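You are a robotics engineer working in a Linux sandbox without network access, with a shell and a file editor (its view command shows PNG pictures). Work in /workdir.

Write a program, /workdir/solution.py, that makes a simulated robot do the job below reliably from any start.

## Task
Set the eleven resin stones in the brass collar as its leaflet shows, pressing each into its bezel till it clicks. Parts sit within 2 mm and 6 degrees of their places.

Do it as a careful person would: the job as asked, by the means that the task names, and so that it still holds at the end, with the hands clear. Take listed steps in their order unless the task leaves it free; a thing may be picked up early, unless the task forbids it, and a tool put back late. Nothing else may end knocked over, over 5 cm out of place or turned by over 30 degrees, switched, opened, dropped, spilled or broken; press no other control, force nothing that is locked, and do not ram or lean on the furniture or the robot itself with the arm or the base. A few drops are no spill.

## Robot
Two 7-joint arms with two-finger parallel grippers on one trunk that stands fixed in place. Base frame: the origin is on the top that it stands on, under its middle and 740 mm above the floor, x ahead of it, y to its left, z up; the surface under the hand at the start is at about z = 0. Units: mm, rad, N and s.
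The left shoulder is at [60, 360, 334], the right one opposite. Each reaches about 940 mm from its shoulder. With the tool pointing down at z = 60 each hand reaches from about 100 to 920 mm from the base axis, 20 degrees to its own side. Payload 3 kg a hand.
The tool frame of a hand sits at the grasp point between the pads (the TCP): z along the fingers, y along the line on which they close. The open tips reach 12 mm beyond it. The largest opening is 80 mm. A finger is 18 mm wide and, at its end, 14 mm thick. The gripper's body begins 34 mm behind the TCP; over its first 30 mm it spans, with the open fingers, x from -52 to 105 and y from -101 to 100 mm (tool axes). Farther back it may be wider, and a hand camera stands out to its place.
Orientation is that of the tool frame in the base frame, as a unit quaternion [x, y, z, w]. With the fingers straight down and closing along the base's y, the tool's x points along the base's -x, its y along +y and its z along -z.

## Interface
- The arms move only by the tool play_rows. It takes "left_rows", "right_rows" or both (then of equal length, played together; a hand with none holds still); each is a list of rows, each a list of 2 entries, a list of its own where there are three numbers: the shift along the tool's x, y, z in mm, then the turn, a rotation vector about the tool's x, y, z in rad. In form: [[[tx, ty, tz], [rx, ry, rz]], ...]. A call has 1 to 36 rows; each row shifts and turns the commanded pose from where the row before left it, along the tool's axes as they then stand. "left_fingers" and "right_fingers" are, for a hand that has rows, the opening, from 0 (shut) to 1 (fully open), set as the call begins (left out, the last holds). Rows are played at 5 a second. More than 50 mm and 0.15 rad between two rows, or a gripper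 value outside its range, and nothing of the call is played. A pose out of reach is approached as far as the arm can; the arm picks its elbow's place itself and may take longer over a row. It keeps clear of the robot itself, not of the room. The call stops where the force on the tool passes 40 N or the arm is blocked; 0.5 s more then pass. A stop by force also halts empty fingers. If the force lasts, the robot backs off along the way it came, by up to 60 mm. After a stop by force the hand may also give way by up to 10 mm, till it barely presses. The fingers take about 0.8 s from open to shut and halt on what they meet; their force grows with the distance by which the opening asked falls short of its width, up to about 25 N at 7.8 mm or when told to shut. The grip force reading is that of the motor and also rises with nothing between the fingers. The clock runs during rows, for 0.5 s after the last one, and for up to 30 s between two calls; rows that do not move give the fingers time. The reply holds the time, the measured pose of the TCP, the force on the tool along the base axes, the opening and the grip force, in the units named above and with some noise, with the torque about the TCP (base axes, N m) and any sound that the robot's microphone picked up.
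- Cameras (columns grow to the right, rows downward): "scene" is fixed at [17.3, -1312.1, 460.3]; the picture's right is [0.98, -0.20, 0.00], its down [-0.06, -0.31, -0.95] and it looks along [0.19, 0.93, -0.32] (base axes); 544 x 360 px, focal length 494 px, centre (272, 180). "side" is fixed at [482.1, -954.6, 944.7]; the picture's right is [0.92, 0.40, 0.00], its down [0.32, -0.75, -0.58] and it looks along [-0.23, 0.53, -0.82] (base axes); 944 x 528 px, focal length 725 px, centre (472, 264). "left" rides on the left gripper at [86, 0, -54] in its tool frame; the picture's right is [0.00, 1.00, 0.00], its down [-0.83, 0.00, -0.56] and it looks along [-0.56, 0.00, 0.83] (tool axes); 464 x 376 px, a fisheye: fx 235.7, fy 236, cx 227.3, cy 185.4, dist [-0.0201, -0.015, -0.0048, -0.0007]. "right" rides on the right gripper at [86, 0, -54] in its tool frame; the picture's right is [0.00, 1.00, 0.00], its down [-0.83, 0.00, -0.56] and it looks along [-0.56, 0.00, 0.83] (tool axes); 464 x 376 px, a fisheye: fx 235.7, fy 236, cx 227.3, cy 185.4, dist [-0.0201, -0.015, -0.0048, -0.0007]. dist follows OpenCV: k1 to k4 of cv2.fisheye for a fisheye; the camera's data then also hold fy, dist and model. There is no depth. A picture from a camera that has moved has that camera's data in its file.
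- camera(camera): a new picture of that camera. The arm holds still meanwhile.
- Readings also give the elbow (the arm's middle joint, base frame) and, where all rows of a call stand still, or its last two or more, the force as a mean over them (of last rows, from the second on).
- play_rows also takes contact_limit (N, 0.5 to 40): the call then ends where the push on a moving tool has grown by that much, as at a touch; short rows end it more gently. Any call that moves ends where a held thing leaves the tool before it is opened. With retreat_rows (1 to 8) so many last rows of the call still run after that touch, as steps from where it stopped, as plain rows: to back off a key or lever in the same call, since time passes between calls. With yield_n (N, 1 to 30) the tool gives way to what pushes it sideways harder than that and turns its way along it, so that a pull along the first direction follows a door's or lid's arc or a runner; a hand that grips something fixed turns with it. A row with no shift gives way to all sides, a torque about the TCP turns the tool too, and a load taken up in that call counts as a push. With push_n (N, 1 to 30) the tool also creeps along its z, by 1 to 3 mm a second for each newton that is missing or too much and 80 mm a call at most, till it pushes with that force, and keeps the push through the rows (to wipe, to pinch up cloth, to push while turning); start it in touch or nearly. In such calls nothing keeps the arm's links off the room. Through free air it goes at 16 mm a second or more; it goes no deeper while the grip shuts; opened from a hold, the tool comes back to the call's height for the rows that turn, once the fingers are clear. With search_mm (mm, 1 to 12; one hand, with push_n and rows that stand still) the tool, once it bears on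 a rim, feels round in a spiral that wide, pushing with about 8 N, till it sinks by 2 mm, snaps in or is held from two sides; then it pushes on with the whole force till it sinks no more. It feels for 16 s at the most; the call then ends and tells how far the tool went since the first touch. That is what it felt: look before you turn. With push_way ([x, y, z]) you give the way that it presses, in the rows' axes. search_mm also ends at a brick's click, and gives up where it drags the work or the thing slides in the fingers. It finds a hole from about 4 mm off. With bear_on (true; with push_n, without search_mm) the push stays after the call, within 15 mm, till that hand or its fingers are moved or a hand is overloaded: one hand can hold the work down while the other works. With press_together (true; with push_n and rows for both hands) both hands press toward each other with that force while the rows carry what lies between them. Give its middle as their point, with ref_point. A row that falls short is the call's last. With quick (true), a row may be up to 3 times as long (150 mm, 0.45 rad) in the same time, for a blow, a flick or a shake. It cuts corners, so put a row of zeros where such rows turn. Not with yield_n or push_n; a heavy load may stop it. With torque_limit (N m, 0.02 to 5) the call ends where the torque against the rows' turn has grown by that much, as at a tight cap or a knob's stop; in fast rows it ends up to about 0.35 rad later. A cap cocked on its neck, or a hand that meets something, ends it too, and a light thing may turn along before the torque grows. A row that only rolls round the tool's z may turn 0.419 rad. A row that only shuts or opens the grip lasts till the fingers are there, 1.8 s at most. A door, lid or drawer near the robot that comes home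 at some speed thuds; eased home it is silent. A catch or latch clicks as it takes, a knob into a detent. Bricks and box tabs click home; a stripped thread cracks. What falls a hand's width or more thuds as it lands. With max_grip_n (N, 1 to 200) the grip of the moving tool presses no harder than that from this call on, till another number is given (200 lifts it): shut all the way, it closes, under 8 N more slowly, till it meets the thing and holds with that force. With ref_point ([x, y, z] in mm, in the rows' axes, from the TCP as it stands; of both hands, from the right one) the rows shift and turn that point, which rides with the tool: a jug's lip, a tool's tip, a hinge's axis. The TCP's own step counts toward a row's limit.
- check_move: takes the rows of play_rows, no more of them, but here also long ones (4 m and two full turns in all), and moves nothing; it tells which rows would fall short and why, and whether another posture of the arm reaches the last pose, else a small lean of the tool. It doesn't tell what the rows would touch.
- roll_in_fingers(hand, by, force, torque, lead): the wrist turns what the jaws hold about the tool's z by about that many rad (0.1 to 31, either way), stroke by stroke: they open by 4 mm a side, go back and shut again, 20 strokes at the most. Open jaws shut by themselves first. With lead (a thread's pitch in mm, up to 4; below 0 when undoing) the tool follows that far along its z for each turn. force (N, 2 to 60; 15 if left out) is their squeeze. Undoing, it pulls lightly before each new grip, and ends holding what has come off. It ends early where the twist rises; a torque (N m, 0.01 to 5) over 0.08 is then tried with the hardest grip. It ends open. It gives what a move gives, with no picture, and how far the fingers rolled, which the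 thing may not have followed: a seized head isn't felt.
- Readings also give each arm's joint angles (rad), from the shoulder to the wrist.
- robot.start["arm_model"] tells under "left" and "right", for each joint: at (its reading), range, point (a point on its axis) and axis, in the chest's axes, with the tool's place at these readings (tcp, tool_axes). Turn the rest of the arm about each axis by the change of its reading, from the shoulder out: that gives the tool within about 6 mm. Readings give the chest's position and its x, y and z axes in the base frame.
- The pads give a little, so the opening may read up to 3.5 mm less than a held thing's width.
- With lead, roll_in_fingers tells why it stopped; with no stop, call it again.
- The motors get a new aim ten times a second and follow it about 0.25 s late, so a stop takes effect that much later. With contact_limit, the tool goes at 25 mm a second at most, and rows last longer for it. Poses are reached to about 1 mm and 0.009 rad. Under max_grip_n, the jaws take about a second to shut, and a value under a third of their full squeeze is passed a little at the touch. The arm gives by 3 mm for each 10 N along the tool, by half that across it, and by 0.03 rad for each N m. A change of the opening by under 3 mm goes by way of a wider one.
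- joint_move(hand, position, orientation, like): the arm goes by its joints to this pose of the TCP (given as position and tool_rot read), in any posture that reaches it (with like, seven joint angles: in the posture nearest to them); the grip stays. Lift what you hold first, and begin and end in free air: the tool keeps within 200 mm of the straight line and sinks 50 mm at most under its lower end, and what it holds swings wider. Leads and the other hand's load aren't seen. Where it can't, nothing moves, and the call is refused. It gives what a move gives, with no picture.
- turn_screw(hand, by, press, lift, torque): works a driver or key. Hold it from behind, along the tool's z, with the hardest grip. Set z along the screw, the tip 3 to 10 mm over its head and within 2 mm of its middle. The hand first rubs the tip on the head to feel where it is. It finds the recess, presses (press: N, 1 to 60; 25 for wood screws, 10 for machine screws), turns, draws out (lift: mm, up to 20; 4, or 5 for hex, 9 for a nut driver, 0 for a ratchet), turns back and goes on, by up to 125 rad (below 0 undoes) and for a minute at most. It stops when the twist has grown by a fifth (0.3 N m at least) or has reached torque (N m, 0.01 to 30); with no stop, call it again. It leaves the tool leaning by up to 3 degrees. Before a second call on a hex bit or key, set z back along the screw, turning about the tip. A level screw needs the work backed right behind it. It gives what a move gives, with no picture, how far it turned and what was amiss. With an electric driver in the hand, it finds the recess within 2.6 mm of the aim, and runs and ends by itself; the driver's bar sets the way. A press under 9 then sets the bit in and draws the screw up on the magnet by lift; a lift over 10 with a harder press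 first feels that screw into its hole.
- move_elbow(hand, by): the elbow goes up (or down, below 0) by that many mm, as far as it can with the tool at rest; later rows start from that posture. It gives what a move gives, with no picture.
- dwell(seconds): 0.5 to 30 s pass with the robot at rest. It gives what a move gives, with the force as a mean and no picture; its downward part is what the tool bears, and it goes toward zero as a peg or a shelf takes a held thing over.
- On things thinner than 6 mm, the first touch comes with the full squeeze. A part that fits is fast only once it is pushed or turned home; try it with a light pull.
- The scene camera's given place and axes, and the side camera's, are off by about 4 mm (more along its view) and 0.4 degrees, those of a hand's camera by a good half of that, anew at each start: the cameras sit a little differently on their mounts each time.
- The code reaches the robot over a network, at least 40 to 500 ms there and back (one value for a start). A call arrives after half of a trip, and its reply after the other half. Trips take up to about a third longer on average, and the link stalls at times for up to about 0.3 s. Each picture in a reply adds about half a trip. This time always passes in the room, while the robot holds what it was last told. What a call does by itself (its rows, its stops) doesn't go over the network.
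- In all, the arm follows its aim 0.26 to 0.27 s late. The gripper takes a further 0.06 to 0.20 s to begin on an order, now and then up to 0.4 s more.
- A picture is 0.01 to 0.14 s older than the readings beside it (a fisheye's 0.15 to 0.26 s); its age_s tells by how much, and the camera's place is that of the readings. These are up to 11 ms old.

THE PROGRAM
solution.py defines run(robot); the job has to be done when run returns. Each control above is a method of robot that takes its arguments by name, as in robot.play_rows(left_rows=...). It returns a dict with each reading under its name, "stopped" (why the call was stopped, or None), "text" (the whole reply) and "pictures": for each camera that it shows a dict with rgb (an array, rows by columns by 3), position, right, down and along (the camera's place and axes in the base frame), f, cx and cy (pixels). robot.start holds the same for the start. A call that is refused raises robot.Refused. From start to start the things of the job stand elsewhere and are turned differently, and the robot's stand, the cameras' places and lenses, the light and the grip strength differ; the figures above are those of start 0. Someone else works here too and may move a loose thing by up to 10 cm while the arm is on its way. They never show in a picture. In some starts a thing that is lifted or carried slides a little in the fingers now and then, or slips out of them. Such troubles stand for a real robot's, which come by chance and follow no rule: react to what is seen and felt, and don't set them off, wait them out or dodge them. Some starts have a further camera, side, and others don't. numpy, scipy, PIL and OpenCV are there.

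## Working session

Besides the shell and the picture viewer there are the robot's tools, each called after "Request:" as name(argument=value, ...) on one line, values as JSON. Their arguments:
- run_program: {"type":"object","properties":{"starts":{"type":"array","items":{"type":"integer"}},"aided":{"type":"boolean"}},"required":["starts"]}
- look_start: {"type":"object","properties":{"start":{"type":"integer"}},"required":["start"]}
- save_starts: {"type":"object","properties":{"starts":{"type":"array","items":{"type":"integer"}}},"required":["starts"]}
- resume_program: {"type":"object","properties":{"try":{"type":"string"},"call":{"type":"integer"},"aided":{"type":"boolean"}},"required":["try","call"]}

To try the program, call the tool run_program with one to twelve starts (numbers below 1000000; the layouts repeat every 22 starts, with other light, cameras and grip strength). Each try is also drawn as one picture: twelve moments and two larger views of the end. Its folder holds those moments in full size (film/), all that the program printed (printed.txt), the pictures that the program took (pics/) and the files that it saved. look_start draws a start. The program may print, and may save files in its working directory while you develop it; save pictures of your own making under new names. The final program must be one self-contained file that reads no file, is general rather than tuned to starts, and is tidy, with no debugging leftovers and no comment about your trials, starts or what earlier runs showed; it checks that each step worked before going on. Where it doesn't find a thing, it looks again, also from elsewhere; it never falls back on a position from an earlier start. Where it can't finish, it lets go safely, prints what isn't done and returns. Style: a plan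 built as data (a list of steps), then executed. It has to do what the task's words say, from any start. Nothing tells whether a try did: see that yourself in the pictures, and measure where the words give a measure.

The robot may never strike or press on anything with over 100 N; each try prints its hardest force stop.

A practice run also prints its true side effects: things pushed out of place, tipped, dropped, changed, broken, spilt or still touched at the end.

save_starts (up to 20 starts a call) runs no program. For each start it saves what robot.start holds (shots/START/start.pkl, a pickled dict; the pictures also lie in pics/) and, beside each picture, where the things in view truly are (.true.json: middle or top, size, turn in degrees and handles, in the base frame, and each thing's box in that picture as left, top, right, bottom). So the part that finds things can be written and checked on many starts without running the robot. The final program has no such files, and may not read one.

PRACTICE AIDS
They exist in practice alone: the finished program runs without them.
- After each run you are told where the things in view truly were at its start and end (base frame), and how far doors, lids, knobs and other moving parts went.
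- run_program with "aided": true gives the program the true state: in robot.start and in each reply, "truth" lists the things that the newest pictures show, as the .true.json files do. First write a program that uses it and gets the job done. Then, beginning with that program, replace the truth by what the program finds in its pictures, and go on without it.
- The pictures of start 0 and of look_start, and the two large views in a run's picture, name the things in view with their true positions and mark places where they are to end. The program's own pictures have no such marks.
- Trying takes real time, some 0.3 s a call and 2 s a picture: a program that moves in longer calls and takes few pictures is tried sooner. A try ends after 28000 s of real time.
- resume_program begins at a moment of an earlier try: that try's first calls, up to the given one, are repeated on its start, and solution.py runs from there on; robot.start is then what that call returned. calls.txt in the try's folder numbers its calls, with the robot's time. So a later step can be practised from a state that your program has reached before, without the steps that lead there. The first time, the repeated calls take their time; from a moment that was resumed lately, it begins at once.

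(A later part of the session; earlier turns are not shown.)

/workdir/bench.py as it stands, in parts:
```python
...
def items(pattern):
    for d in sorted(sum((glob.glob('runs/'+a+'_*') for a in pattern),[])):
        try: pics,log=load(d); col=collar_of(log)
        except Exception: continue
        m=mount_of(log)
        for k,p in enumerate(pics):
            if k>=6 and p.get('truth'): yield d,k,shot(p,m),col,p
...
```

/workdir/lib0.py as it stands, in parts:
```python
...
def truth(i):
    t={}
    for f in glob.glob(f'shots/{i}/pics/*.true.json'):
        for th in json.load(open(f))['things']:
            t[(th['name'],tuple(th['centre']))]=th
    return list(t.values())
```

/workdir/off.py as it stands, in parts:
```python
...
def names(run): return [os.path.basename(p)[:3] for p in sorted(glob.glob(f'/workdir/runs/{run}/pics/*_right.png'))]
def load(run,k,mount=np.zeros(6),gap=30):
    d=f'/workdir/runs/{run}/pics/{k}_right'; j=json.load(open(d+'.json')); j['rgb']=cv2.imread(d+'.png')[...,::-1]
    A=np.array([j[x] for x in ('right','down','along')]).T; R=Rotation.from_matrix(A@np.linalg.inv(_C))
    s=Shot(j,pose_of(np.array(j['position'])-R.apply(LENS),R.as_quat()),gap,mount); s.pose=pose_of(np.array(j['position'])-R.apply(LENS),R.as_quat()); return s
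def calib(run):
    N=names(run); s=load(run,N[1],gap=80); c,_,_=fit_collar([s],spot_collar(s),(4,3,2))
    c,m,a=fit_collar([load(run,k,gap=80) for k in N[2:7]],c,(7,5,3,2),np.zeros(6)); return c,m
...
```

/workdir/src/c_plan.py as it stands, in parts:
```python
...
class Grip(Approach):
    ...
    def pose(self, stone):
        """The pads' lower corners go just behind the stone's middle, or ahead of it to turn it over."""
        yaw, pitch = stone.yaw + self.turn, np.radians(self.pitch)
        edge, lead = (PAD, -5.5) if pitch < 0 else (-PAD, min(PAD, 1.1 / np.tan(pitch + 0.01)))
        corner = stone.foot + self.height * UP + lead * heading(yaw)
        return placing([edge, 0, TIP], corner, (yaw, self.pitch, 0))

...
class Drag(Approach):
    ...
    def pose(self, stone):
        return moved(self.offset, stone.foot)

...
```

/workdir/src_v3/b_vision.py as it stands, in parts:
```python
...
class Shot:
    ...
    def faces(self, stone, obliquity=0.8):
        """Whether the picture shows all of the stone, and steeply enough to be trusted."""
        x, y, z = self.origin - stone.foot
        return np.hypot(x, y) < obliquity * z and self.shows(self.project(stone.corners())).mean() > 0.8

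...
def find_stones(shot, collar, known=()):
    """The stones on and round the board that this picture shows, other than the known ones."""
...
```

View /workdir/v/a.png

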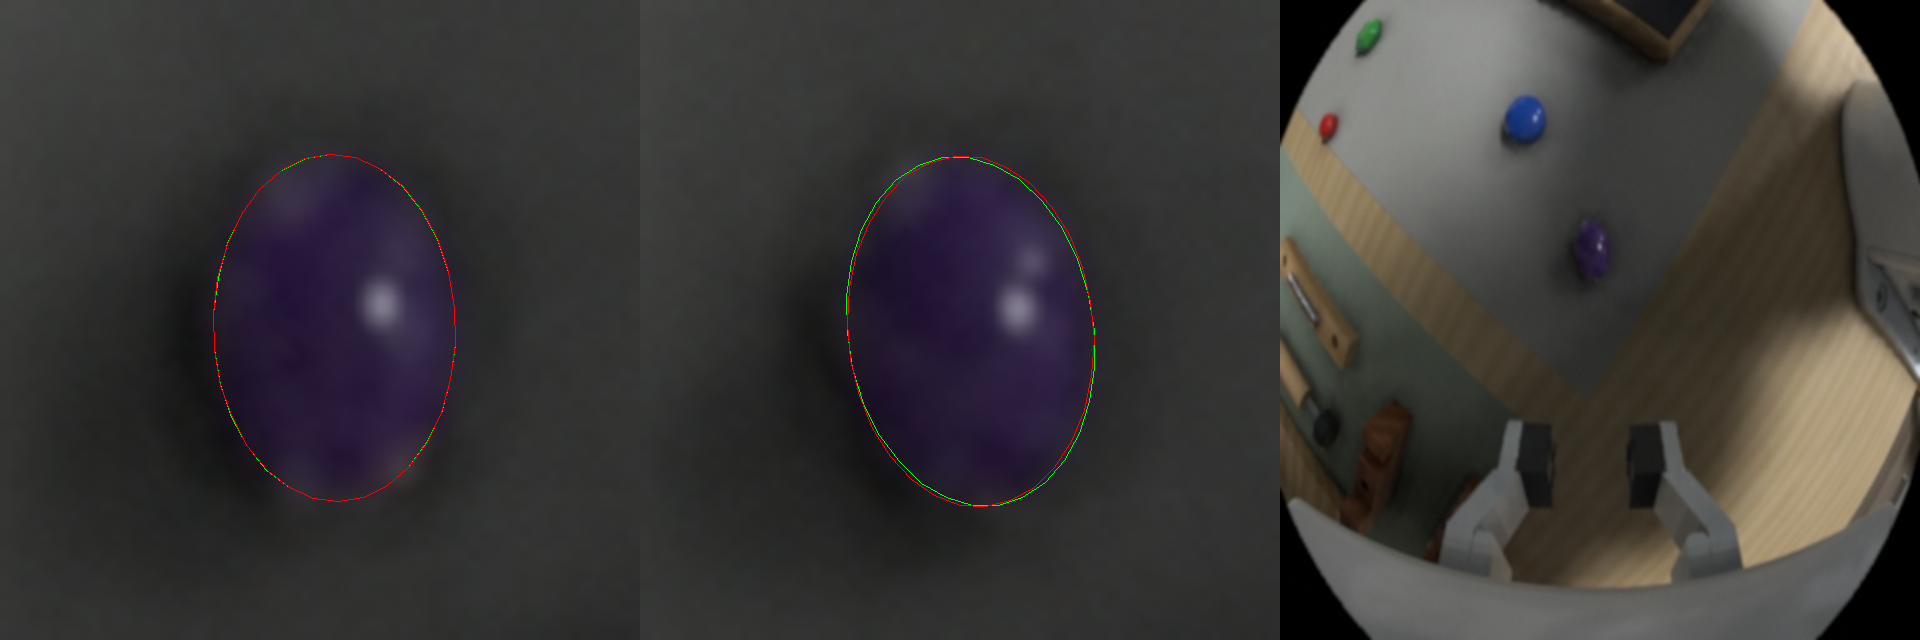

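```bash
cd /workdir; cat > t7.py <<'E'
from off import *
run=sys.argv[1]; c,m=calib(run); lo,hi=int(sys.argv[2]),int(sys.argv[3])
for k in names(run):
    if lo<=int(k)<=hi:
        s=load(run,k,m,26); S=[q for q in find_stones(s,c) if q.cut.name=='purple' and s.faces(q)]
        print(k,s.pose[:5],[(q.cut.lie,q.foot.round(0).tolist(),round(q.yaw),round(float(q.match),2)) for q in S])
E
python t7.py 056_start428 40 150; echo; python t7.py 056_start427 190 330
```

```text
043 [ 364.3 -561.   208.4    0.1   25. ] [(0, [348.0, -528.0, -0.0], 47, 1.0)]
048 [ 353.8 -390.7  207.1    0.1   24.4] [(0, [348.0, -529.0, -0.0], 42, 1.0), (0, [154.0, -225.0, -0.0], 131, 1.0)]
052 [ 363.8 -220.2  209.2    0.1   24.8] [(0, [154.0, -224.0, -0.0], 140, 0.98)]
057 [ 362.7 -661.8   72.   -44.7   24.9] [(0, [348.0, -528.0, 0.0], 53, 0.73)]
063 [ 171.7 -196.8   66.8   55.3   34.7] [(0, [153.0, -224.0, 0.0], 129, 0.92)]
067 [ 179.7 -202.4   68.    39.2   34.8] [(0, [153.0, -224.0, 0.0], 127, 0.98)]
081 [ 364.1 -559.4  208.2    0.2   24.5] [(0, [348.0, -528.0, -0.0], 49, 1.0)]
085 [ 354.5 -391.6  207.    -0.2   25. ] [(0, [348.0, -529.0, -0.0], 43, 1.0)]
090 [ 364.4 -220.2  208.3    0.3   24.9] [(0, [188.0, -174.0, -0.0], 127, 1.0)]
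095 [ 366.  -541.4   71.4  -30.4   24.9] [(0, [348.0, -528.0, 0.0], 47, 1.0)]
101 [ 371.3 -576.2   67.9 -130.3   29.8] [(0, [348.0, -528.0, 0.0], 41, 0.79)]
116 [ 359.5 -555.1   71.6  -33.1   24.6] [(0, [339.0, -542.0, 0.0], 47, 1.0)]
121 [ 438.4 -210.8   66.3   -5.6   24.8] []
131 [ 384.6 -600.2   38.9  -36.5   25.1] [(0, [339.0, -542.0, -0.0], 50, 1.0)]
140 [ 398.1 -609.3   71.3  -36.2   24.7] [(0, [339.0, -542.0, 0.0], 50, 1.0)]
144 [ 362.6 -660.9   72.5  -44.8   24.7] [(0, [339.0, -542.0, 0.0], 51, 0.83)]
149 [ 369.3 -627.9   68.1   33.    29.9] []

194 [ 402.2 -649.6   72.4  -40.6   24.4] [(0, [358.0, -579.0, 0.0], 25, 1.0)]
198 [ 170.5 -634.7   69.2  -71.7   24.9] []
203 [ 182.3 -664.6   77.3  -71.2   24.8] []
216 [ 302.5 -388.7   52.6    0.2   24.9] []
225 [ 360.4 -388.1   78.     0.2   24.9] []
230 [ 240.3 -274.    67.6    3.4   29.8] []
239 [ 314.9 -350.7   53.2    0.    29.5] []
250 [ 370.3 -350.4   77.9   -0.1   24.4] [(0, [282.0, -223.0, 0.0], 117, 0.83)]
254 [ 191.9 -557.4   68.8  -54.5   25.2] []
264 [ 313.4 -425.6   53.   -90.3   24.8] []
275 [ 312.2 -481.3   78.6  -90.3   24.7] []
279 [ 294.4 -241.5   69.3  -60.4   24.8] [(0, [282.0, -224.0, 0.0], 123, 1.0)]
283 [ 314.6 -269.7   77.6  -56.1   24.9] [(0, [282.0, -223.0, 0.0], 121, 1.0)]
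296 [ 335.3 -321.8   53.9    0.1   24.6] []
308 [ 291.5 -218.1   41.7   31.3   24.8] []
316 [ 368.4 -559.   208.2   -0.1   24.6] [(0, [358.0, -579.0, -0.0], 23, 1.0)]
321 [ 359.8 -389.   207.4   -0.1   24.9] [(0, [357.0, -579.0, -0.0], 13, 0.92), (0, [283.0, -224.0, -0.0], 35, 0.92)]
325 [ 369.2 -217.6  207.7    0.    24.7] [(0, [283.0, -224.0, -0.0], 19, 1.0)]
329 [ 303.7 -215.8   68.1   19.6   24.9] [(0, [283.0, -223.0, 0.0], 22, 1.0)]
```

Request:
run_program(starts=[434,435,436,437,438,439,440,441,442,443,444,445])

```text
start 434: the program ran to its end; ended at 979 s after 580 calls; force stops 0; side effects: none; picture: runs/057_start434/film.png
truly, at the start (base frame, mm): oval teal stone middle [322.0, -615.0, 6.0], turned -24.0 degrees; square orange stone middle [283.0, -253.0, 6.0], turned -75.0 degrees; square orange stone middle [274.0, -540.0, 6.0], turned -122.0 degrees; oval purple stone middle [395.0, -571.0, 6.0], turned -52.0 degrees; oval purple stone middle [256.0, -100.0, 6.0], turned -151.0 degrees; round red stone middle [164.0, -562.0, 6.0], turned -66.0 degrees; round red stone middle [373.0, -133.0, 6.0], turned -54.0 degrees; round blue stone middle [312.0, -171.0, 6.0], turned -72.0 degrees; round blue stone middle [115.0, -582.0, 6.0], turned -82.0 degrees; six-sided green stone middle [396.0, -197.0, 6.0], turned -66.0 degrees; six-sided green stone middle [162.0, -185.0, 6.0], turned -37.0 degrees; brass collar middle [358.0, -390.0, 23.0], turned -90.0 degrees; blue thread spool middle [475.0, 90.0, 18.0], turned -90.0 degrees; collar leaflet middle [605.0, -387.0, 133.0], turned -91.0 degrees; comb bar middle [365.0, -50.0, 10.0], turned -90.0 degrees; warp roller middle [373.0, 10.0, 12.0], turned -90.0 degrees
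truly, at the end (base frame, mm): oval teal stone middle [302.0, -389.0, 30.0], turned 90.0 degrees; square orange stone middle [312.0, -352.0, 29.0], turned -1.0 degrees; square orange stone middle [312.0, -425.0, 29.0], turned 90.0 degrees; oval purple stone middle [333.0, -454.0, 30.0], turned -89.0 degrees; oval purple stone middle [334.0, -323.0, 30.0], turned 90.0 degrees; round red stone middle [364.0, -471.0, 30.0], turned -37.0 degrees; round red stone middle [364.0, -307.0, 30.0], turned -125.0 degrees; round blue stone middle [269.0, -367.0, 30.0], turned -115.0 degrees; round blue stone middle [269.0, -410.0, 30.0], turned -11.0 degrees; six-sided green stone middle [291.0, -453.0, 29.0], turned -90.0 degrees; six-sided green stone middle [291.0, -324.0, 29.0], turned -151.0 degrees; brass collar middle [358.0, -389.0, 23.0], turned -90.0 degrees; collar leaflet middle [605.0, -387.0, 133.0], turned -91.0 degrees; loom leaflet middle [614.0, 205.0, 133.0], turned -90.0 degrees; comb bar middle [365.0, -50.0, 10.0], turned -90.0 degrees; white bead pot middle [475.0, 263.0, 16.0], turned -90.0 degrees
set the left red stone: stopped in row 1 (right hand): the held thing left the tool; the commanded pose is now the measured one
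All eleven stones are set.

start 435: the program ran to its end; ended at 914 s after 551 calls; force stops 0; side effects: none; picture: runs/057_start435/film.png
truly, at the start (base frame, mm): oval teal stone middle [353.0, -647.0, 6.0], turned 5.0 degrees; square orange stone middle [261.0, -245.0, 6.0], turned -66.0 degrees; square orange stone middle [281.0, -605.0, 6.0], turned -99.0 degrees; oval purple stone middle [264.0, -527.0, 6.0], turned -22.0 degrees; oval purple stone middle [205.0, -134.0, 6.0], turned -113.0 degrees; round red stone middle [196.0, -599.0, 6.0], turned -93.0 degrees; round red stone middle [265.0, -165.0, 6.0], turned -57.0 degrees; round blue stone middle [218.0, -279.0, 6.0], turned -116.0 degrees; round blue stone middle [146.0, -552.0, 6.0], turned -82.0 degrees; six-sided green stone middle [413.0, -186.0, 6.0], turned -96.0 degrees; six-sided green stone middle [309.0, -165.0, 6.0], turned -84.0 degrees; brass collar middle [358.0, -390.0, 23.0], turned -90.0 degrees; loom leaflet middle [614.0, 205.0, 133.0], turned -90.0 degrees; collar leaflet middle [593.0, -365.0, 133.0], turned -87.0 degrees; blue thread spool middle [475.0, 90.0, 18.0], turned -90.0 degrees; red bead pot middle [475.0, 147.0, 16.0], turned -90.0 degrees
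truly, at the end (base frame, mm): oval teal stone middle [302.0, -390.0, 30.0], turned 89.0 degrees; square orange stone middle [312.0, -354.0, 29.0], turned 1.0 degrees; square orange stone middle [312.0, -427.0, 29.0], turned 180.0 degrees; oval purple stone middle [334.0, -456.0, 30.0], turned 92.0 degrees; oval purple stone middle [333.0, -325.0, 30.0], turned -91.0 degrees; round red stone middle [364.0, -472.0, 30.0], turned -73.0 degrees; round red stone middle [364.0, -308.0, 30.0], turned -115.0 degrees; round blue stone middle [269.0, -369.0, 30.0], turned -112.0 degrees; round blue stone middle [270.0, -412.0, 30.0], turned -29.0 degrees; six-sided green stone middle [291.0, -455.0, 29.0], turned -90.0 degrees; six-sided green stone middle [291.0, -326.0, 29.0], turned 150.0 degrees; brass collar middle [358.0, -390.0, 23.0], turned -90.0 degrees; collar leaflet middle [593.0, -365.0, 133.0], turned -87.0 degrees; loom leaflet middle [614.0, 205.0, 133.0], turned -90.0 degrees; comb bar middle [365.0, -50.0, 10.0], turned -90.0 degrees; white bead pot middle [475.0, 263.0, 16.0], turned -90.0 degrees
All eleven stones are set.

start 436: the program ran to its end; ended at 922 s after 620 calls; force stops 0; side effects: none; picture: runs/057_start436/film.png
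truly, at the start (base frame, mm): oval teal stone middle [388.0, -443.0, 6.0], turned 4.0 degrees; square orange stone middle [190.0, -80.0, 6.0], turned -82.0 degrees; square orange stone middle [195.0, -320.0, 6.0], turned -152.0 degrees; oval purple stone middle [292.0, -386.0, 6.0], turned -44.0 degrees; oval purple stone middle [140.0, -24.0, 6.0], turned -171.0 degrees; round red stone middle [180.0, -277.0, 6.0], turned -52.0 degrees; round red stone middle [246.0, 26.0, 6.0], turned -102.0 degrees; round blue stone middle [406.0, 10.0, 6.0], turned -94.0 degrees; round blue stone middle [344.0, -425.0, 6.0], turned -61.0 degrees; six-sided green stone middle [368.0, -43.0, 6.0], turned -111.0 degrees; six-sided green stone middle [284.0, 84.0, 6.0], turned -30.0 degrees; collar leaflet middle [602.0, -262.0, 133.0], turned -90.0 degrees; clasp tin middle [290.0, -585.0, 9.0], turned -90.0 degrees; purple bead vial middle [290.0, -645.0, 23.0], turned -90.0 degrees; teal bead vial middle [230.0, -585.0, 23.0], turned -90.0 degrees; kit leaflet middle [544.0, -810.0, 133.0], turned -90.0 degrees
truly, at the end (base frame, mm): oval teal stone middle [301.0, -191.0, 30.0], turned 91.0 degrees; square orange stone middle [311.0, -154.0, 29.0], turned -89.0 degrees; square orange stone middle [312.0, -228.0, 29.0], turned 179.0 degrees; oval purple stone middle [334.0, -257.0, 30.0], turned -89.0 degrees; oval purple stone middle [333.0, -125.0, 30.0], turned -89.0 degrees; round red stone middle [364.0, -273.0, 30.0], turned -120.0 degrees; round red stone middle [363.0, -109.0, 30.0], turned -171.0 degrees; round blue stone middle [269.0, -170.0, 30.0], turned -124.0 degrees; round blue stone middle [269.0, -213.0, 30.0], turned -52.0 degrees; six-sided green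 stone middle [291.0, -256.0, 29.0], turned -30.0 degrees; six-sided green stone middle [290.0, -126.0, 29.0], turned -30.0 degrees; collar leaflet middle [602.0, -262.0, 133.0], turned -90.0 degrees; brass collar middle [358.0, -191.0, 23.0], turned -90.0 degrees; loom leaflet middle [614.0, 405.0, 133.0], turned -90.0 degrees; blue thread spool middle [475.0, 290.0, 18.0], turned -90.0 degrees; clasp tin middle [290.0, -585.0, 9.0], turned -90.0 degrees
set the left red stone: stopped in row 5 (right hand): the held thing left the tool; the commanded pose is now the measured one
All eleven stones are set.

start 437: the program ran to its end; ended at 982 s after 647 calls; force stops 0; side effects: none; picture: runs/057_start437/film.png
truly, at the start (base frame, mm): oval teal stone middle [382.0, -444.0, 6.0], turned -58.0 degrees; square orange stone middle [354.0, -13.0, 6.0], turned -52.0 degrees; square orange stone middle [317.0, -407.0, 6.0], turned -113.0 degrees; oval purple stone middle [295.0, -348.0, 6.0], turned -80.0 degrees; oval purple stone middle [161.0, 44.0, 6.0], turned -162.0 degrees; round red stone middle [107.0, -258.0, 6.0], turned -68.0 degrees; round red stone middle [239.0, -28.0, 6.0], turned -78.0 degrees; round blue stone middle [201.0, -140.0, 6.0], turned -62.0 degrees; round blue stone middle [182.0, -284.0, 6.0], turned -105.0 degrees; six-sided green stone middle [436.0, 0.0, 6.0], turned -81.0 degrees; six-sided green stone middle [167.0, -57.0, 6.0], turned -45.0 degrees; collar leaflet middle [602.0, -176.0, 133.0], turned -87.0 degrees; teal bead vial middle [230.0, -585.0, 23.0], turned -90.0 degrees; clasp tin middle [290.0, -585.0, 9.0], turned -90.0 degrees; purple bead vial middle [290.0, -645.0, 23.0], turned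 -90.0 degrees; orange bead vial middle [170.0, -585.0, 23.0], turned -90.0 degrees
truly, at the end (base frame, mm): oval teal stone middle [301.0, -191.0, 30.0], turned -92.0 degrees; square orange stone middle [311.0, -154.0, 29.0], turned 0.0 degrees; square orange stone middle [312.0, -228.0, 29.0], turned 0.0 degrees; oval purple stone middle [333.0, -257.0, 30.0], turned -90.0 degrees; oval purple stone middle [333.0, -125.0, 30.0], turned -90.0 degrees; round red stone middle [364.0, -273.0, 30.0], turned -107.0 degrees; round red stone middle [363.0, -109.0, 30.0], turned -94.0 degrees; round blue stone middle [269.0, -170.0, 30.0], turned -80.0 degrees; round blue stone middle [269.0, -212.0, 30.0], turned -49.0 degrees; six-sided green stone middle [290.0, -126.0, 29.0], turned 30.0 degrees; six-sided green stone middle [291.0, -256.0, 29.0], turned -30.0 degrees; brass collar middle [358.0, -191.0, 23.0], turned -90.0 degrees; collar leaflet middle [602.0, -176.0, 133.0], turned -87.0 degrees; loom leaflet middle [614.0, 405.0, 133.0], turned -90.0 degrees; blue thread spool middle [475.0, 290.0, 18.0], turned -90.0 degrees; clasp tin middle [290.0, -585.0, 9.0], turned -90.0 degrees
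set the middle teal stone: stopped in row 14 (right hand): the held thing left the tool; the commanded pose is now the measured one
set the right blue stone: stopped in row 8 (right hand): the held thing left the tool; the commanded pose is now the measured one
All eleven stones are set.

start 438: the program ran to its end; ended at 755 s after 479 calls; force stops 0; side effects: none; picture: runs/057_start438/film.png
truly, at the start (base frame, mm): oval teal stone middle [278.0, -441.0, 6.0], turned -12.0 degrees; square orange stone middle [199.0, 0.0, 6.0], turned -88.0 degrees; square orange stone middle [171.0, -270.0, 6.0], turned -140.0 degrees; oval purple stone middle [428.0, -377.0, 6.0], turned -57.0 degrees; oval purple stone middle [200.0, 63.0, 6.0], turned -142.0 degrees; round red stone middle [224.0, -338.0, 6.0], turned -112.0 degrees; round red stone middle [370.0, 26.0, 6.0], turned -110.0 degrees; round blue stone middle [295.0, -18.0, 6.0], turned -75.0 degrees; round blue stone middle [328.0, -415.0, 6.0], turned -120.0 degrees; six-sided green stone middle [356.0, -35.0, 6.0], turned -111.0 degrees; six-sided green stone middle [175.0, -54.0, 6.0], turned -71.0 degrees; collar leaflet middle [598.0, -201.0, 133.0], turned -91.0 degrees; clasp tin middle [290.0, -585.0, 9.0], turned -90.0 degrees; purple bead vial middle [290.0, -645.0, 23.0], turned -90.0 degrees; teal bead vial middle [230.0, -585.0, 23.0], turned -90.0 degrees; kit leaflet middle [544.0, -810.0, 133.0], turned -90.0 degrees
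truly, at the end (base frame, mm): oval teal stone middle [301.0, -189.0, 30.0], turned 90.0 degrees; square orange stone middle [311.0, -226.0, 29.0], turned -91.0 degrees; square orange stone middle [311.0, -152.0, 29.0], turned -90.0 degrees; oval purple stone middle [333.0, -255.0, 30.0], turned -90.0 degrees; oval purple stone middle [333.0, -124.0, 30.0], turned 89.0 degrees; round red stone middle [363.0, -271.0, 30.0], turned -110.0 degrees; round red stone middle [364.0, -108.0, 30.0], turned -124.0 degrees; round blue stone middle [269.0, -167.0, 30.0], turned -126.0 degrees; round blue stone middle [269.0, -210.0, 30.0], turned -90.0 degrees; six-sided green stone middle [291.0, -124.0, 29.0], turned -91.0 degrees; six-sided green stone middle [290.0, -254.0, 29.0], turned -90.0 degrees; brass collar middle [358.0, -189.0, 23.0], turned -90.0 degrees; collar leaflet middle [598.0, -201.0, 133.0], turned -91.0 degrees; loom leaflet middle [614.0, 405.0, 133.0], turned -90.0 degrees; blue thread spool middle [475.0, 290.0, 18.0], turned -90.0 degrees; clasp tin middle [290.0, -585.0, 9.0], turned -90.0 degrees
All eleven stones are set.

start 439: the program ran to its end; ended at 831 s after 440 calls; force stops 0; side effects: none; picture: runs/057_start439/film.png
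truly, at the start (base frame, mm): oval teal stone middle [416.0, -574.0, 6.0], turned -56.0 degrees; square orange stone middle [278.0, -201.0, 6.0], turned -108.0 degrees; square orange stone middle [292.0, -556.0, 6.0], turned -158.0 degrees; oval purple stone middle [301.0, -596.0, 6.0], turned -16.0 degrees; oval purple stone middle [340.0, -249.0, 6.0], turned -168.0 degrees; round red stone middle [216.0, -550.0, 6.0], turned -115.0 degrees; round red stone middle [245.0, -133.0, 6.0], turned -104.0 degrees; round blue stone middle [357.0, -202.0, 6.0], turned -105.0 degrees; round blue stone middle [335.0, -640.0, 6.0], turned -117.0 degrees; six-sided green stone middle [439.0, -201.0, 6.0], turned -101.0 degrees; six-sided green stone middle [292.0, -114.0, 6.0], turned -55.0 degrees; brass collar middle [358.0, -390.0, 23.0], turned -90.0 degrees; blue thread spool middle [475.0, 90.0, 18.0], turned -90.0 degrees; loom leaflet middle [614.0, 205.0, 133.0], turned -90.0 degrees; warp roller middle [373.0, 10.0, 12.0], turned -90.0 degrees; comb bar middle [365.0, -50.0, 10.0], turned -90.0 degrees
truly, at the end (base frame, mm): oval teal stone middle [300.0, -391.0, 30.0], turned -90.0 degrees; square orange stone middle [310.0, -354.0, 29.0], turned -179.0 degrees; square orange stone middle [311.0, -428.0, 29.0], turned -179.0 degrees; oval purple stone middle [333.0, -456.0, 30.0], turned 91.0 degrees; oval purple stone middle [331.0, -325.0, 30.0], turned -89.0 degrees; round red stone middle [364.0, -472.0, 30.0], turned -106.0 degrees; round red stone middle [361.0, -309.0, 30.0], turned 163.0 degrees; round blue stone middle [268.0, -370.0, 30.0], turned -129.0 degrees; round blue stone middle [269.0, -413.0, 30.0], turned -46.0 degrees; six-sided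 green stone middle [291.0, -456.0, 29.0], turned -90.0 degrees; six-sided green stone middle [288.0, -327.0, 29.0], turned -29.0 degrees; brass collar middle [357.0, -390.0, 23.0], turned -89.0 degrees; collar leaflet middle [595.0, -412.0, 133.0], turned -94.0 degrees; loom leaflet middle [614.0, 205.0, 133.0], turned -90.0 degrees; comb bar middle [365.0, -50.0, 10.0], turned -90.0 degrees; white bead pot middle [475.0, 263.0, 16.0], turned -90.0 degrees
All eleven stones are set.

start 440: the program ran to its end; ended at 796 s after 486 calls; force stops 0; side effects: none; picture: runs/057_start440/film.png
truly, at the start (base frame, mm): oval teal stone middle [162.0, -589.0, 6.0], turned -56.0 degrees; square orange stone middle [194.0, -284.0, 6.0], turned -83.0 degrees; square orange stone middle [170.0, -543.0, 6.0], turned -151.0 degrees; oval purple stone middle [399.0, -570.0, 6.0], turned -37.0 degrees; oval purple stone middle [344.0, -118.0, 6.0], turned -152.0 degrees; round red stone middle [198.0, -438.0, 6.0], turned -68.0 degrees; round red stone middle [407.0, -198.0, 6.0], turned -82.0 degrees; round blue stone middle [279.0, -239.0, 6.0], turned -51.0 degrees; round blue stone middle [330.0, -628.0, 6.0], turned -83.0 degrees; six-sided green stone middle [361.0, -250.0, 6.0], turned -53.0 degrees; six-sided green stone middle [408.0, -156.0, 6.0], turned -11.0 degrees; blue thread spool middle [475.0, 90.0, 18.0], turned -90.0 degrees; vial stopper middle [95.0, -814.0, 9.0], turned 90.0 degrees; orange bead vial middle [170.0, -785.0, 23.0], turned -90.0 degrees; comb bar middle [365.0, -50.0, 10.0], turned -90.0 degrees; green bead vial middle [170.0, -845.0, 23.0], turned -90.0 degrees
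truly, at the end (base frame, mm): oval teal stone middle [301.0, -391.0, 30.0], turned 91.0 degrees; square orange stone middle [310.0, -354.0, 29.0], turned -89.0 degrees; square orange stone middle [311.0, -428.0, 29.0], turned -179.0 degrees; oval purple stone middle [334.0, -456.0, 30.0], turned -89.0 degrees; oval purple stone middle [332.0, -325.0, 30.0], turned -89.0 degrees; round red stone middle [364.0, -472.0, 30.0], turned -50.0 degrees; round red stone middle [362.0, -308.0, 30.0], turned -116.0 degrees; round blue stone middle [268.0, -370.0, 30.0], turned -123.0 degrees; round blue stone middle [269.0, -413.0, 30.0], turned -26.0 degrees; six-sided green stone middle [291.0, -456.0, 29.0], turned -90.0 degrees; six-sided green stone middle [289.0, -326.0, 29.0], turned -29.0 degrees; brass collar middle [357.0, -390.0, 23.0], turned -89.0 degrees; collar leaflet middle [588.0, -386.0, 133.0], turned -88.0 degrees; loom leaflet middle [614.0, 205.0, 133.0], turned -90.0 degrees; comb bar middle [365.0, -50.0, 10.0], turned -90.0 degrees; white bead pot middle [475.0, 263.0, 16.0], turned -90.0 degrees
All eleven stones are set.

start 441: the program ran to its end; ended at 900 s after 516 calls; force stops 0; side effects: none; picture: runs/057_start441/film.png
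truly, at the start (base frame, mm): oval teal stone middle [397.0, -603.0, 6.0], turned 8.0 degrees; square orange stone middle [168.0, -234.0, 6.0], turned -56.0 degrees; square orange stone middle [353.0, -601.0, 6.0], turned -92.0 degrees; oval purple stone middle [291.0, -553.0, 6.0], turned -63.0 degrees; round red stone middle [199.0, -475.0, 6.0], turned -62.0 degrees; round red stone middle [426.0, -187.0, 6.0], turned -80.0 degrees; round blue stone middle [208.0, -351.0, 6.0], turned -101.0 degrees; round blue stone middle [185.0, -557.0, 6.0], turned -56.0 degrees; six-sided green stone middle [367.0, -236.0, 6.0], turned -71.0 degrees; six-sided green stone middle [291.0, -130.0, 6.0], turned -38.0 degrees; blue thread spool middle [475.0, 90.0, 18.0], turned -90.0 degrees; collar leaflet middle [591.0, -338.0, 133.0], turned -93.0 degrees; loom leaflet middle [614.0, 205.0, 133.0], turned -90.0 degrees; warp roller middle [373.0, 10.0, 12.0], turned -90.0 degrees; comb bar middle [365.0, -50.0, 10.0], turned -90.0 degrees; red bead pot middle [475.0, 147.0, 16.0], turned -90.0 degrees
truly, at the end (base frame, mm): oval teal stone middle [301.0, -390.0, 30.0], turned 90.0 degrees; square orange stone middle [312.0, -353.0, 29.0], turned -90.0 degrees; square orange stone middle [312.0, -427.0, 29.0], turned 180.0 degrees; oval purple stone middle [333.0, -456.0, 30.0], turned -90.0 degrees; oval purple stone middle [333.0, -324.0, 30.0], turned -91.0 degrees; round red stone middle [364.0, -472.0, 30.0], turned -54.0 degrees; round red stone middle [364.0, -308.0, 30.0], turned -113.0 degrees; round blue stone middle [269.0, -368.0, 30.0], turned -109.0 degrees; round blue stone middle [269.0, -411.0, 30.0], turned -12.0 degrees; six-sided green stone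 middle [291.0, -455.0, 29.0], turned -151.0 degrees; six-sided green stone middle [291.0, -325.0, 29.0], turned -30.0 degrees; collar leaflet middle [591.0, -338.0, 133.0], turned -93.0 degrees; brass collar middle [358.0, -390.0, 23.0], turned -90.0 degrees; loom leaflet middle [614.0, 205.0, 133.0], turned -90.0 degrees; comb bar middle [365.0, -50.0, 10.0], turned -90.0 degrees; white bead pot middle [475.0, 263.0, 16.0], turned -90.0 degrees
All eleven stones are set.

start 442: the program ran to its end; ended at 794 s after 469 calls; force stops 0; side effects: none; picture: runs/057_start442/film.png
truly, at the start (base frame, mm): oval teal stone middle [336.0, -626.0, 6.0], turned -6.0 degrees; square orange stone middle [138.0, -252.0, 6.0], turned -91.0 degrees; square orange stone middle [189.0, -514.0, 6.0], turned -133.0 degrees; oval purple stone middle [268.0, -580.0, 6.0], turned -85.0 degrees; oval purple stone middle [259.0, -125.0, 6.0], turned -137.0 degrees; round red stone middle [321.0, -535.0, 6.0], turned -58.0 degrees; round red stone middle [357.0, -140.0, 6.0], turned -59.0 degrees; round blue stone middle [277.0, -170.0, 6.0], turned -106.0 degrees; round blue stone middle [171.0, -605.0, 6.0], turned -97.0 degrees; six-sided green stone middle [385.0, -236.0, 6.0], turned -85.0 degrees; six-sided green stone middle [160.0, -179.0, 6.0], turned -59.0 degrees; brass collar middle [358.0, -390.0, 23.0], turned -90.0 degrees; collar leaflet middle [596.0, -346.0, 133.0], turned -90.0 degrees; blue thread spool middle [475.0, 90.0, 18.0], turned -90.0 degrees; clasp tin middle [290.0, -785.0, 9.0], turned -90.0 degrees; teal bead vial middle [230.0, -785.0, 23.0], turned -90.0 degrees
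truly, at the end (base frame, mm): oval teal stone middle [301.0, -389.0, 30.0], turned 91.0 degrees; square orange stone middle [311.0, -352.0, 29.0], turned 179.0 degrees; square orange stone middle [310.0, -426.0, 29.0], turned -180.0 degrees; oval purple stone middle [332.0, -455.0, 30.0], turned -93.0 degrees; oval purple stone middle [334.0, -324.0, 30.0], turned -91.0 degrees; round red stone middle [362.0, -472.0, 30.0], turned 2.0 degrees; round red stone middle [364.0, -308.0, 30.0], turned -145.0 degrees; round blue stone middle [269.0, -367.0, 30.0], turned -150.0 degrees; round blue stone middle [268.0, -410.0, 30.0], turned -44.0 degrees; six-sided green stone middle [289.0, -454.0, 29.0], turned -150.0 degrees; six-sided green stone middle [291.0, -324.0, 29.0], turned -151.0 degrees; brass collar middle [357.0, -390.0, 23.0], turned -91.0 degrees; collar leaflet middle [596.0, -346.0, 133.0], turned -90.0 degrees; loom leaflet middle [614.0, 205.0, 133.0], turned -90.0 degrees; comb bar middle [365.0, -50.0, 10.0], turned -90.0 degrees; white bead pot middle [475.0, 263.0, 16.0], turned -90.0 degrees
All eleven stones are set.

start 443: the program ran to its end; ended at 911 s after 583 calls; force stops 0; side effects: none; picture: runs/057_start443/film.png
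truly, at the start (base frame, mm): oval teal stone middle [411.0, -441.0, 6.0], turned -40.0 degrees; square orange stone middle [117.0, -78.0, 6.0], turned -72.0 degrees; square orange stone middle [170.0, -250.0, 6.0], turned -120.0 degrees; oval purple stone middle [352.0, -356.0, 6.0], turned -46.0 degrees; oval purple stone middle [202.0, -80.0, 6.0], turned -154.0 degrees; round red stone middle [167.0, -351.0, 6.0], turned -81.0 degrees; round red stone middle [365.0, -41.0, 6.0], turned -117.0 degrees; round blue stone middle [265.0, -45.0, 6.0], turned -80.0 degrees; round blue stone middle [195.0, -294.0, 6.0], turned -81.0 degrees; six-sided green stone middle [419.0, -5.0, 6.0], turned -98.0 degrees; six-sided green stone middle [284.0, 49.0, 6.0], turned -20.0 degrees; collar leaflet middle [586.0, -169.0, 133.0], turned -91.0 degrees; clasp tin middle [290.0, -585.0, 9.0], turned -90.0 degrees; purple bead vial middle [290.0, -645.0, 23.0], turned -90.0 degrees; teal bead vial middle [230.0, -585.0, 23.0], turned -90.0 degrees; kit leaflet middle [544.0, -810.0, 133.0], turned -90.0 degrees
truly, at the end (base frame, mm): oval teal stone middle [301.0, -189.0, 30.0], turned -90.0 degrees; square orange stone middle [311.0, -152.0, 29.0], turned -2.0 degrees; square orange stone middle [310.0, -226.0, 29.0], turned -90.0 degrees; oval purple stone middle [333.0, -124.0, 30.0], turned -91.0 degrees; oval purple stone middle [332.0, -255.0, 30.0], turned -90.0 degrees; round red stone middle [362.0, -272.0, 30.0], turned -99.0 degrees; round red stone middle [364.0, -108.0, 30.0], turned -157.0 degrees; round blue stone middle [269.0, -167.0, 30.0], turned -155.0 degrees; round blue stone middle [268.0, -210.0, 30.0], turned -44.0 degrees; six-sided green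 stone middle [289.0, -254.0, 29.0], turned -91.0 degrees; six-sided green stone middle [291.0, -124.0, 29.0], turned -31.0 degrees; brass collar middle [358.0, -190.0, 23.0], turned -91.0 degrees; collar leaflet middle [586.0, -169.0, 133.0], turned -91.0 degrees; loom leaflet middle [614.0, 405.0, 133.0], turned -90.0 degrees; blue thread spool middle [475.0, 290.0, 18.0], turned -90.0 degrees; clasp tin middle [290.0, -585.0, 9.0], turned -90.0 degrees
All eleven stones are set.

start 444: the program ran to its end; ended at 855 s after 638 calls; force stops 0; side effects: none; picture: runs/057_start444/film.png
truly, at the start (base frame, mm): oval teal stone middle [414.0, -412.0, 6.0], turned -43.0 degrees; square orange stone middle [194.0, -132.0, 6.0], turned -57.0 degrees; square orange stone middle [309.0, -355.0, 6.0], turned -142.0 degrees; oval purple stone middle [400.0, -340.0, 6.0], turned -28.0 degrees; oval purple stone middle [110.0, -81.0, 6.0], turned -165.0 degrees; round red stone middle [162.0, -257.0, 6.0], turned -108.0 degrees; round red stone middle [252.0, -50.0, 6.0], turned -58.0 degrees; round blue stone middle [314.0, 0.0, 6.0], turned -88.0 degrees; round blue stone middle [285.0, -403.0, 6.0], turned -95.0 degrees; six-sided green stone middle [357.0, -5.0, 6.0], turned -99.0 degrees; six-sided green stone middle [394.0, 75.0, 6.0], turned -23.0 degrees; collar leaflet middle [587.0, -249.0, 133.0], turned -89.0 degrees; teal bead vial middle [230.0, -585.0, 23.0], turned -90.0 degrees; clasp tin middle [290.0, -585.0, 9.0], turned -90.0 degrees; comb bar middle [365.0, 150.0, 10.0], turned -90.0 degrees; orange bead vial middle [170.0, -585.0, 23.0], turned -90.0 degrees
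truly, at the end (base frame, mm): oval teal stone middle [300.0, -189.0, 30.0], turned 90.0 degrees; square orange stone middle [311.0, -152.0, 29.0], turned -2.0 degrees; square orange stone middle [310.0, -226.0, 29.0], turned -92.0 degrees; oval purple stone middle [331.0, -255.0, 30.0], turned -90.0 degrees; oval purple stone middle [333.0, -124.0, 30.0], turned -91.0 degrees; round red stone middle [361.0, -272.0, 30.0], turned -139.0 degrees; round red stone middle [364.0, -108.0, 30.0], turned -121.0 degrees; round blue stone middle [269.0, -167.0, 30.0], turned -129.0 degrees; round blue stone middle [268.0, -210.0, 30.0], turned -49.0 degrees; six-sided green stone middle [291.0, -124.0, 29.0], turned -31.0 degrees; six-sided green stone middle [288.0, -254.0, 29.0], turned -31.0 degrees; collar leaflet middle [587.0, -249.0, 133.0], turned -89.0 degrees; brass collar middle [357.0, -190.0, 23.0], turned -91.0 degrees; loom leaflet middle [614.0, 405.0, 133.0], turned -90.0 degrees; blue thread spool middle [475.0, 290.0, 18.0], turned -90.0 degrees; clasp tin middle [290.0, -585.0, 9.0], turned -90.0 degrees
lay out the green stones: the fingers shut to 0 mm on the green stone
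All eleven stones are set.

start 445: the program ran to its end; ended at 528 s after 284 calls; force stops 0; side effects: none; picture: runs/057_start445/film.png
truly, at the start (base frame, mm): oval teal stone middle [429.0, -580.0, 6.0], turned -32.0 degrees; square orange stone middle [293.0, -195.0, 6.0], turned -72.0 degrees; square orange stone middle [218.0, -504.0, 6.0], turned -154.0 degrees; oval purple stone middle [376.0, -543.0, 6.0], turned -37.0 degrees; oval purple stone middle [161.0, -197.0, 6.0], turned -129.0 degrees; round red stone middle [192.0, -596.0, 6.0], turned -106.0 degrees; round red stone middle [328.0, -229.0, 6.0], turned -98.0 degrees; round blue stone middle [156.0, -248.0, 6.0], turned -98.0 degrees; round blue stone middle [302.0, -605.0, 6.0], turned -117.0 degrees; six-sided green stone middle [407.0, -187.0, 6.0], turned -53.0 degrees; six-sided green stone middle [368.0, -246.0, 6.0], turned -26.0 degrees; brass collar middle [358.0, -390.0, 23.0], turned -90.0 degrees; collar leaflet middle [597.0, -374.0, 133.0], turned -87.0 degrees; clasp tin middle [290.0, -785.0, 9.0], turned -90.0 degrees; teal bead vial middle [230.0, -785.0, 23.0], turned -90.0 degrees; comb bar middle [365.0, -50.0, 10.0], turned -90.0 degrees
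truly, at the end (base frame, mm): oval teal stone middle [498.0, -650.0, 6.0], turned -38.0 degrees; square orange stone middle [293.0, -195.0, 6.0], turned -72.0 degrees; square orange stone middle [204.0, -512.0, 6.0], turned -154.0 degrees; oval purple stone middle [376.0, -543.0, 6.0], turned -37.0 degrees; oval purple stone middle [343.0, -165.0, 6.0], turned -125.0 degrees; round red stone middle [192.0, -596.0, 6.0], turned -106.0 degrees; round red stone middle [328.0, -229.0, 6.0], turned -98.0 degrees; round blue stone middle [381.0, -635.0, 6.0], turned 132.0 degrees; round blue stone middle [302.0, -605.0, 6.0], turned -117.0 degrees; six-sided green stone middle [407.0, -187.0, 6.0], turned -53.0 degrees; six-sided green stone middle [310.0, -559.0, 6.0], turned -158.0 degrees; brass collar middle [358.0, -390.0, 23.0], turned -90.0 degrees; collar leaflet middle [597.0, -374.0, 133.0], turned -87.0 degrees; loom leaflet middle [614.0, 205.0, 133.0], turned -90.0 degrees; comb bar middle [365.0, -50.0, 10.0], turned -90.0 degrees; white bead pot middle [475.0, 263.0, 16.0], turned -90.0 degrees
lay out the green stones: stopped in row 29 (right hand): the held thing left the tool; the commanded pose is now the measured one
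set the middle teal stone: the teal stone lies out of the hand's reach
set the middle teal stone: the teal stone lies out of the hand's reach
set the middle teal stone: the teal stone lies out of the hand's reach
set the middle teal stone: the teal stone lies out of the hand's reach
set the middle teal stone: the teal stone lies out of the hand's reach
set the middle teal stone: the teal stone lies out of the hand's reach
set the middle teal stone: the teal stone lies out of the hand's reach
Not done: set the middle teal stone; set the left orange stone; set the right orange stone; set the left purple stone; set the right purple stone; set the left red stone; set the right red stone; set the left blue stone; set the right blue stone; set the left green stone; set the right green stone; check the collar
```

```bash
cd /workdir; cat lib0.py | head -20; python - <<'E'
from lib0 import truth
import numpy as np, collections
A=collections.defaultdict(list)
for i in range(22):
    y0=-190 if i in(3,4,18,19,20) else -390
    for t in truth(i):
        if not t['name'].endswith('stone'):
            c=t['centre']; A[t['name'],tuple(np.round(t['size'])) if 'size' in t else None].append((round(c[0]-301),round(c[1]-y0),round(c[2]),round(t['yaw'])))
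for k,v in A.items():
    s=sorted(set(v)); print(k[0],[int(x) for x in k[1]],s if len(s)<4 else (np.min(s,0).tolist(),np.max(s,0).tolist()))
E
cat > t8.py <<'E'
from off import *
run='057_start445'; N=names(run); print(N[-12:])
T=[load(run,k).data['rgb'][...,::-1] for k in (N[-4],N[-3],N[-1])]
cv2.imwrite('v/a.png',np.hstack(T))
E
python t8.py
```

```text
import numpy as np, cv2, json, glob, pickle
from scipy.spatial.transform import Rotation as Rot
def project(pic, P):
    P=np.asarray(P,float)
    M=np.array([pic['right'],pic['down'],pic['along']])
    c=(P-np.array(pic['position']))@M.T
    if pic.get('model')=='fisheye':
        r=np.hypot(c[...,0],c[...,1])+1e-9
        th=np.arctan2(r,c[...,2]); k=pic['dist']
        td=th*(1+k[0]*th**2+k[1]*th**4+k[2]*th**6+k[3]*th**8)
        return np.stack([pic['cx']+pic['f']*td*c[...,0]/r, pic['cy']+pic['fy']*td*c[...,1]/r],-1)
    return np.stack([pic['cx']+pic['f']*c[...,0]/c[...,2], pic['cy']+pic['f']*c[...,1]/c[...,2]],-1)
def rectify(pic, x0,x1,y0,y1,z,s):
    xs=x1-(np.arange(int((x1-x0)*s))+.5)/s; ys=y1-(np.arange(int((y1-y0)*s))+.5)/s
    X,Y=np.meshgrid(xs,ys,indexing='ij')
    uv=project(pic,np.stack([X,Y,np.full_like(X,z)],-1)).astype(np.float32)
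    return cv2.remap(pic['rgb'],uv[...,0],uv[...,1],cv2.INTER_CUBIC)
def truth(i):
    t={}
    for f in glob.glob(f'shots/{i}/pics/*.true.json'):
vial stopper [22, 22, 17] [(-206, -480, 9, 90), (-206, -424, 9, 90)]
orange bead vial [22, 22, 46] [(-131, -395, 23, -90)]
green bead vial [22, 22, 46] [(-131, -455, 23, -90)]
teal bead vial [22, 22, 46] [(-71, -395, 23, -90)]
brass collar [214, 219, 7] [(57, 0, 23, -90)]
collar leaflet [420, 193, 265] ([285, -72, 133, -94], [304, 53, 133, -87])
blue thread spool [27, 27, 36] [(174, 480, 18, -90)]
loom leaflet [420, 193, 265] [(313, 595, 133, -90)]
comb bar [20, 104, 19] [(64, 340, 10, -90)]
warp roller [24, 126, 24] [(72, 400, 12, -90)]
red bead pot [28, 28, 31] [(174, 537, 16, -90)]
clasp tin [30, 30, 17] [(-11, -395, 9, -90)]
purple bead vial [22, 22, 46] [(-11, -455, 23, -90)]
white elastic reel [32, 32, 30] [(-71, -455, 15, -90)]
['275', '280', '284', '289', '293', '298', '303', '307', '311', '317', '321', '325']
```

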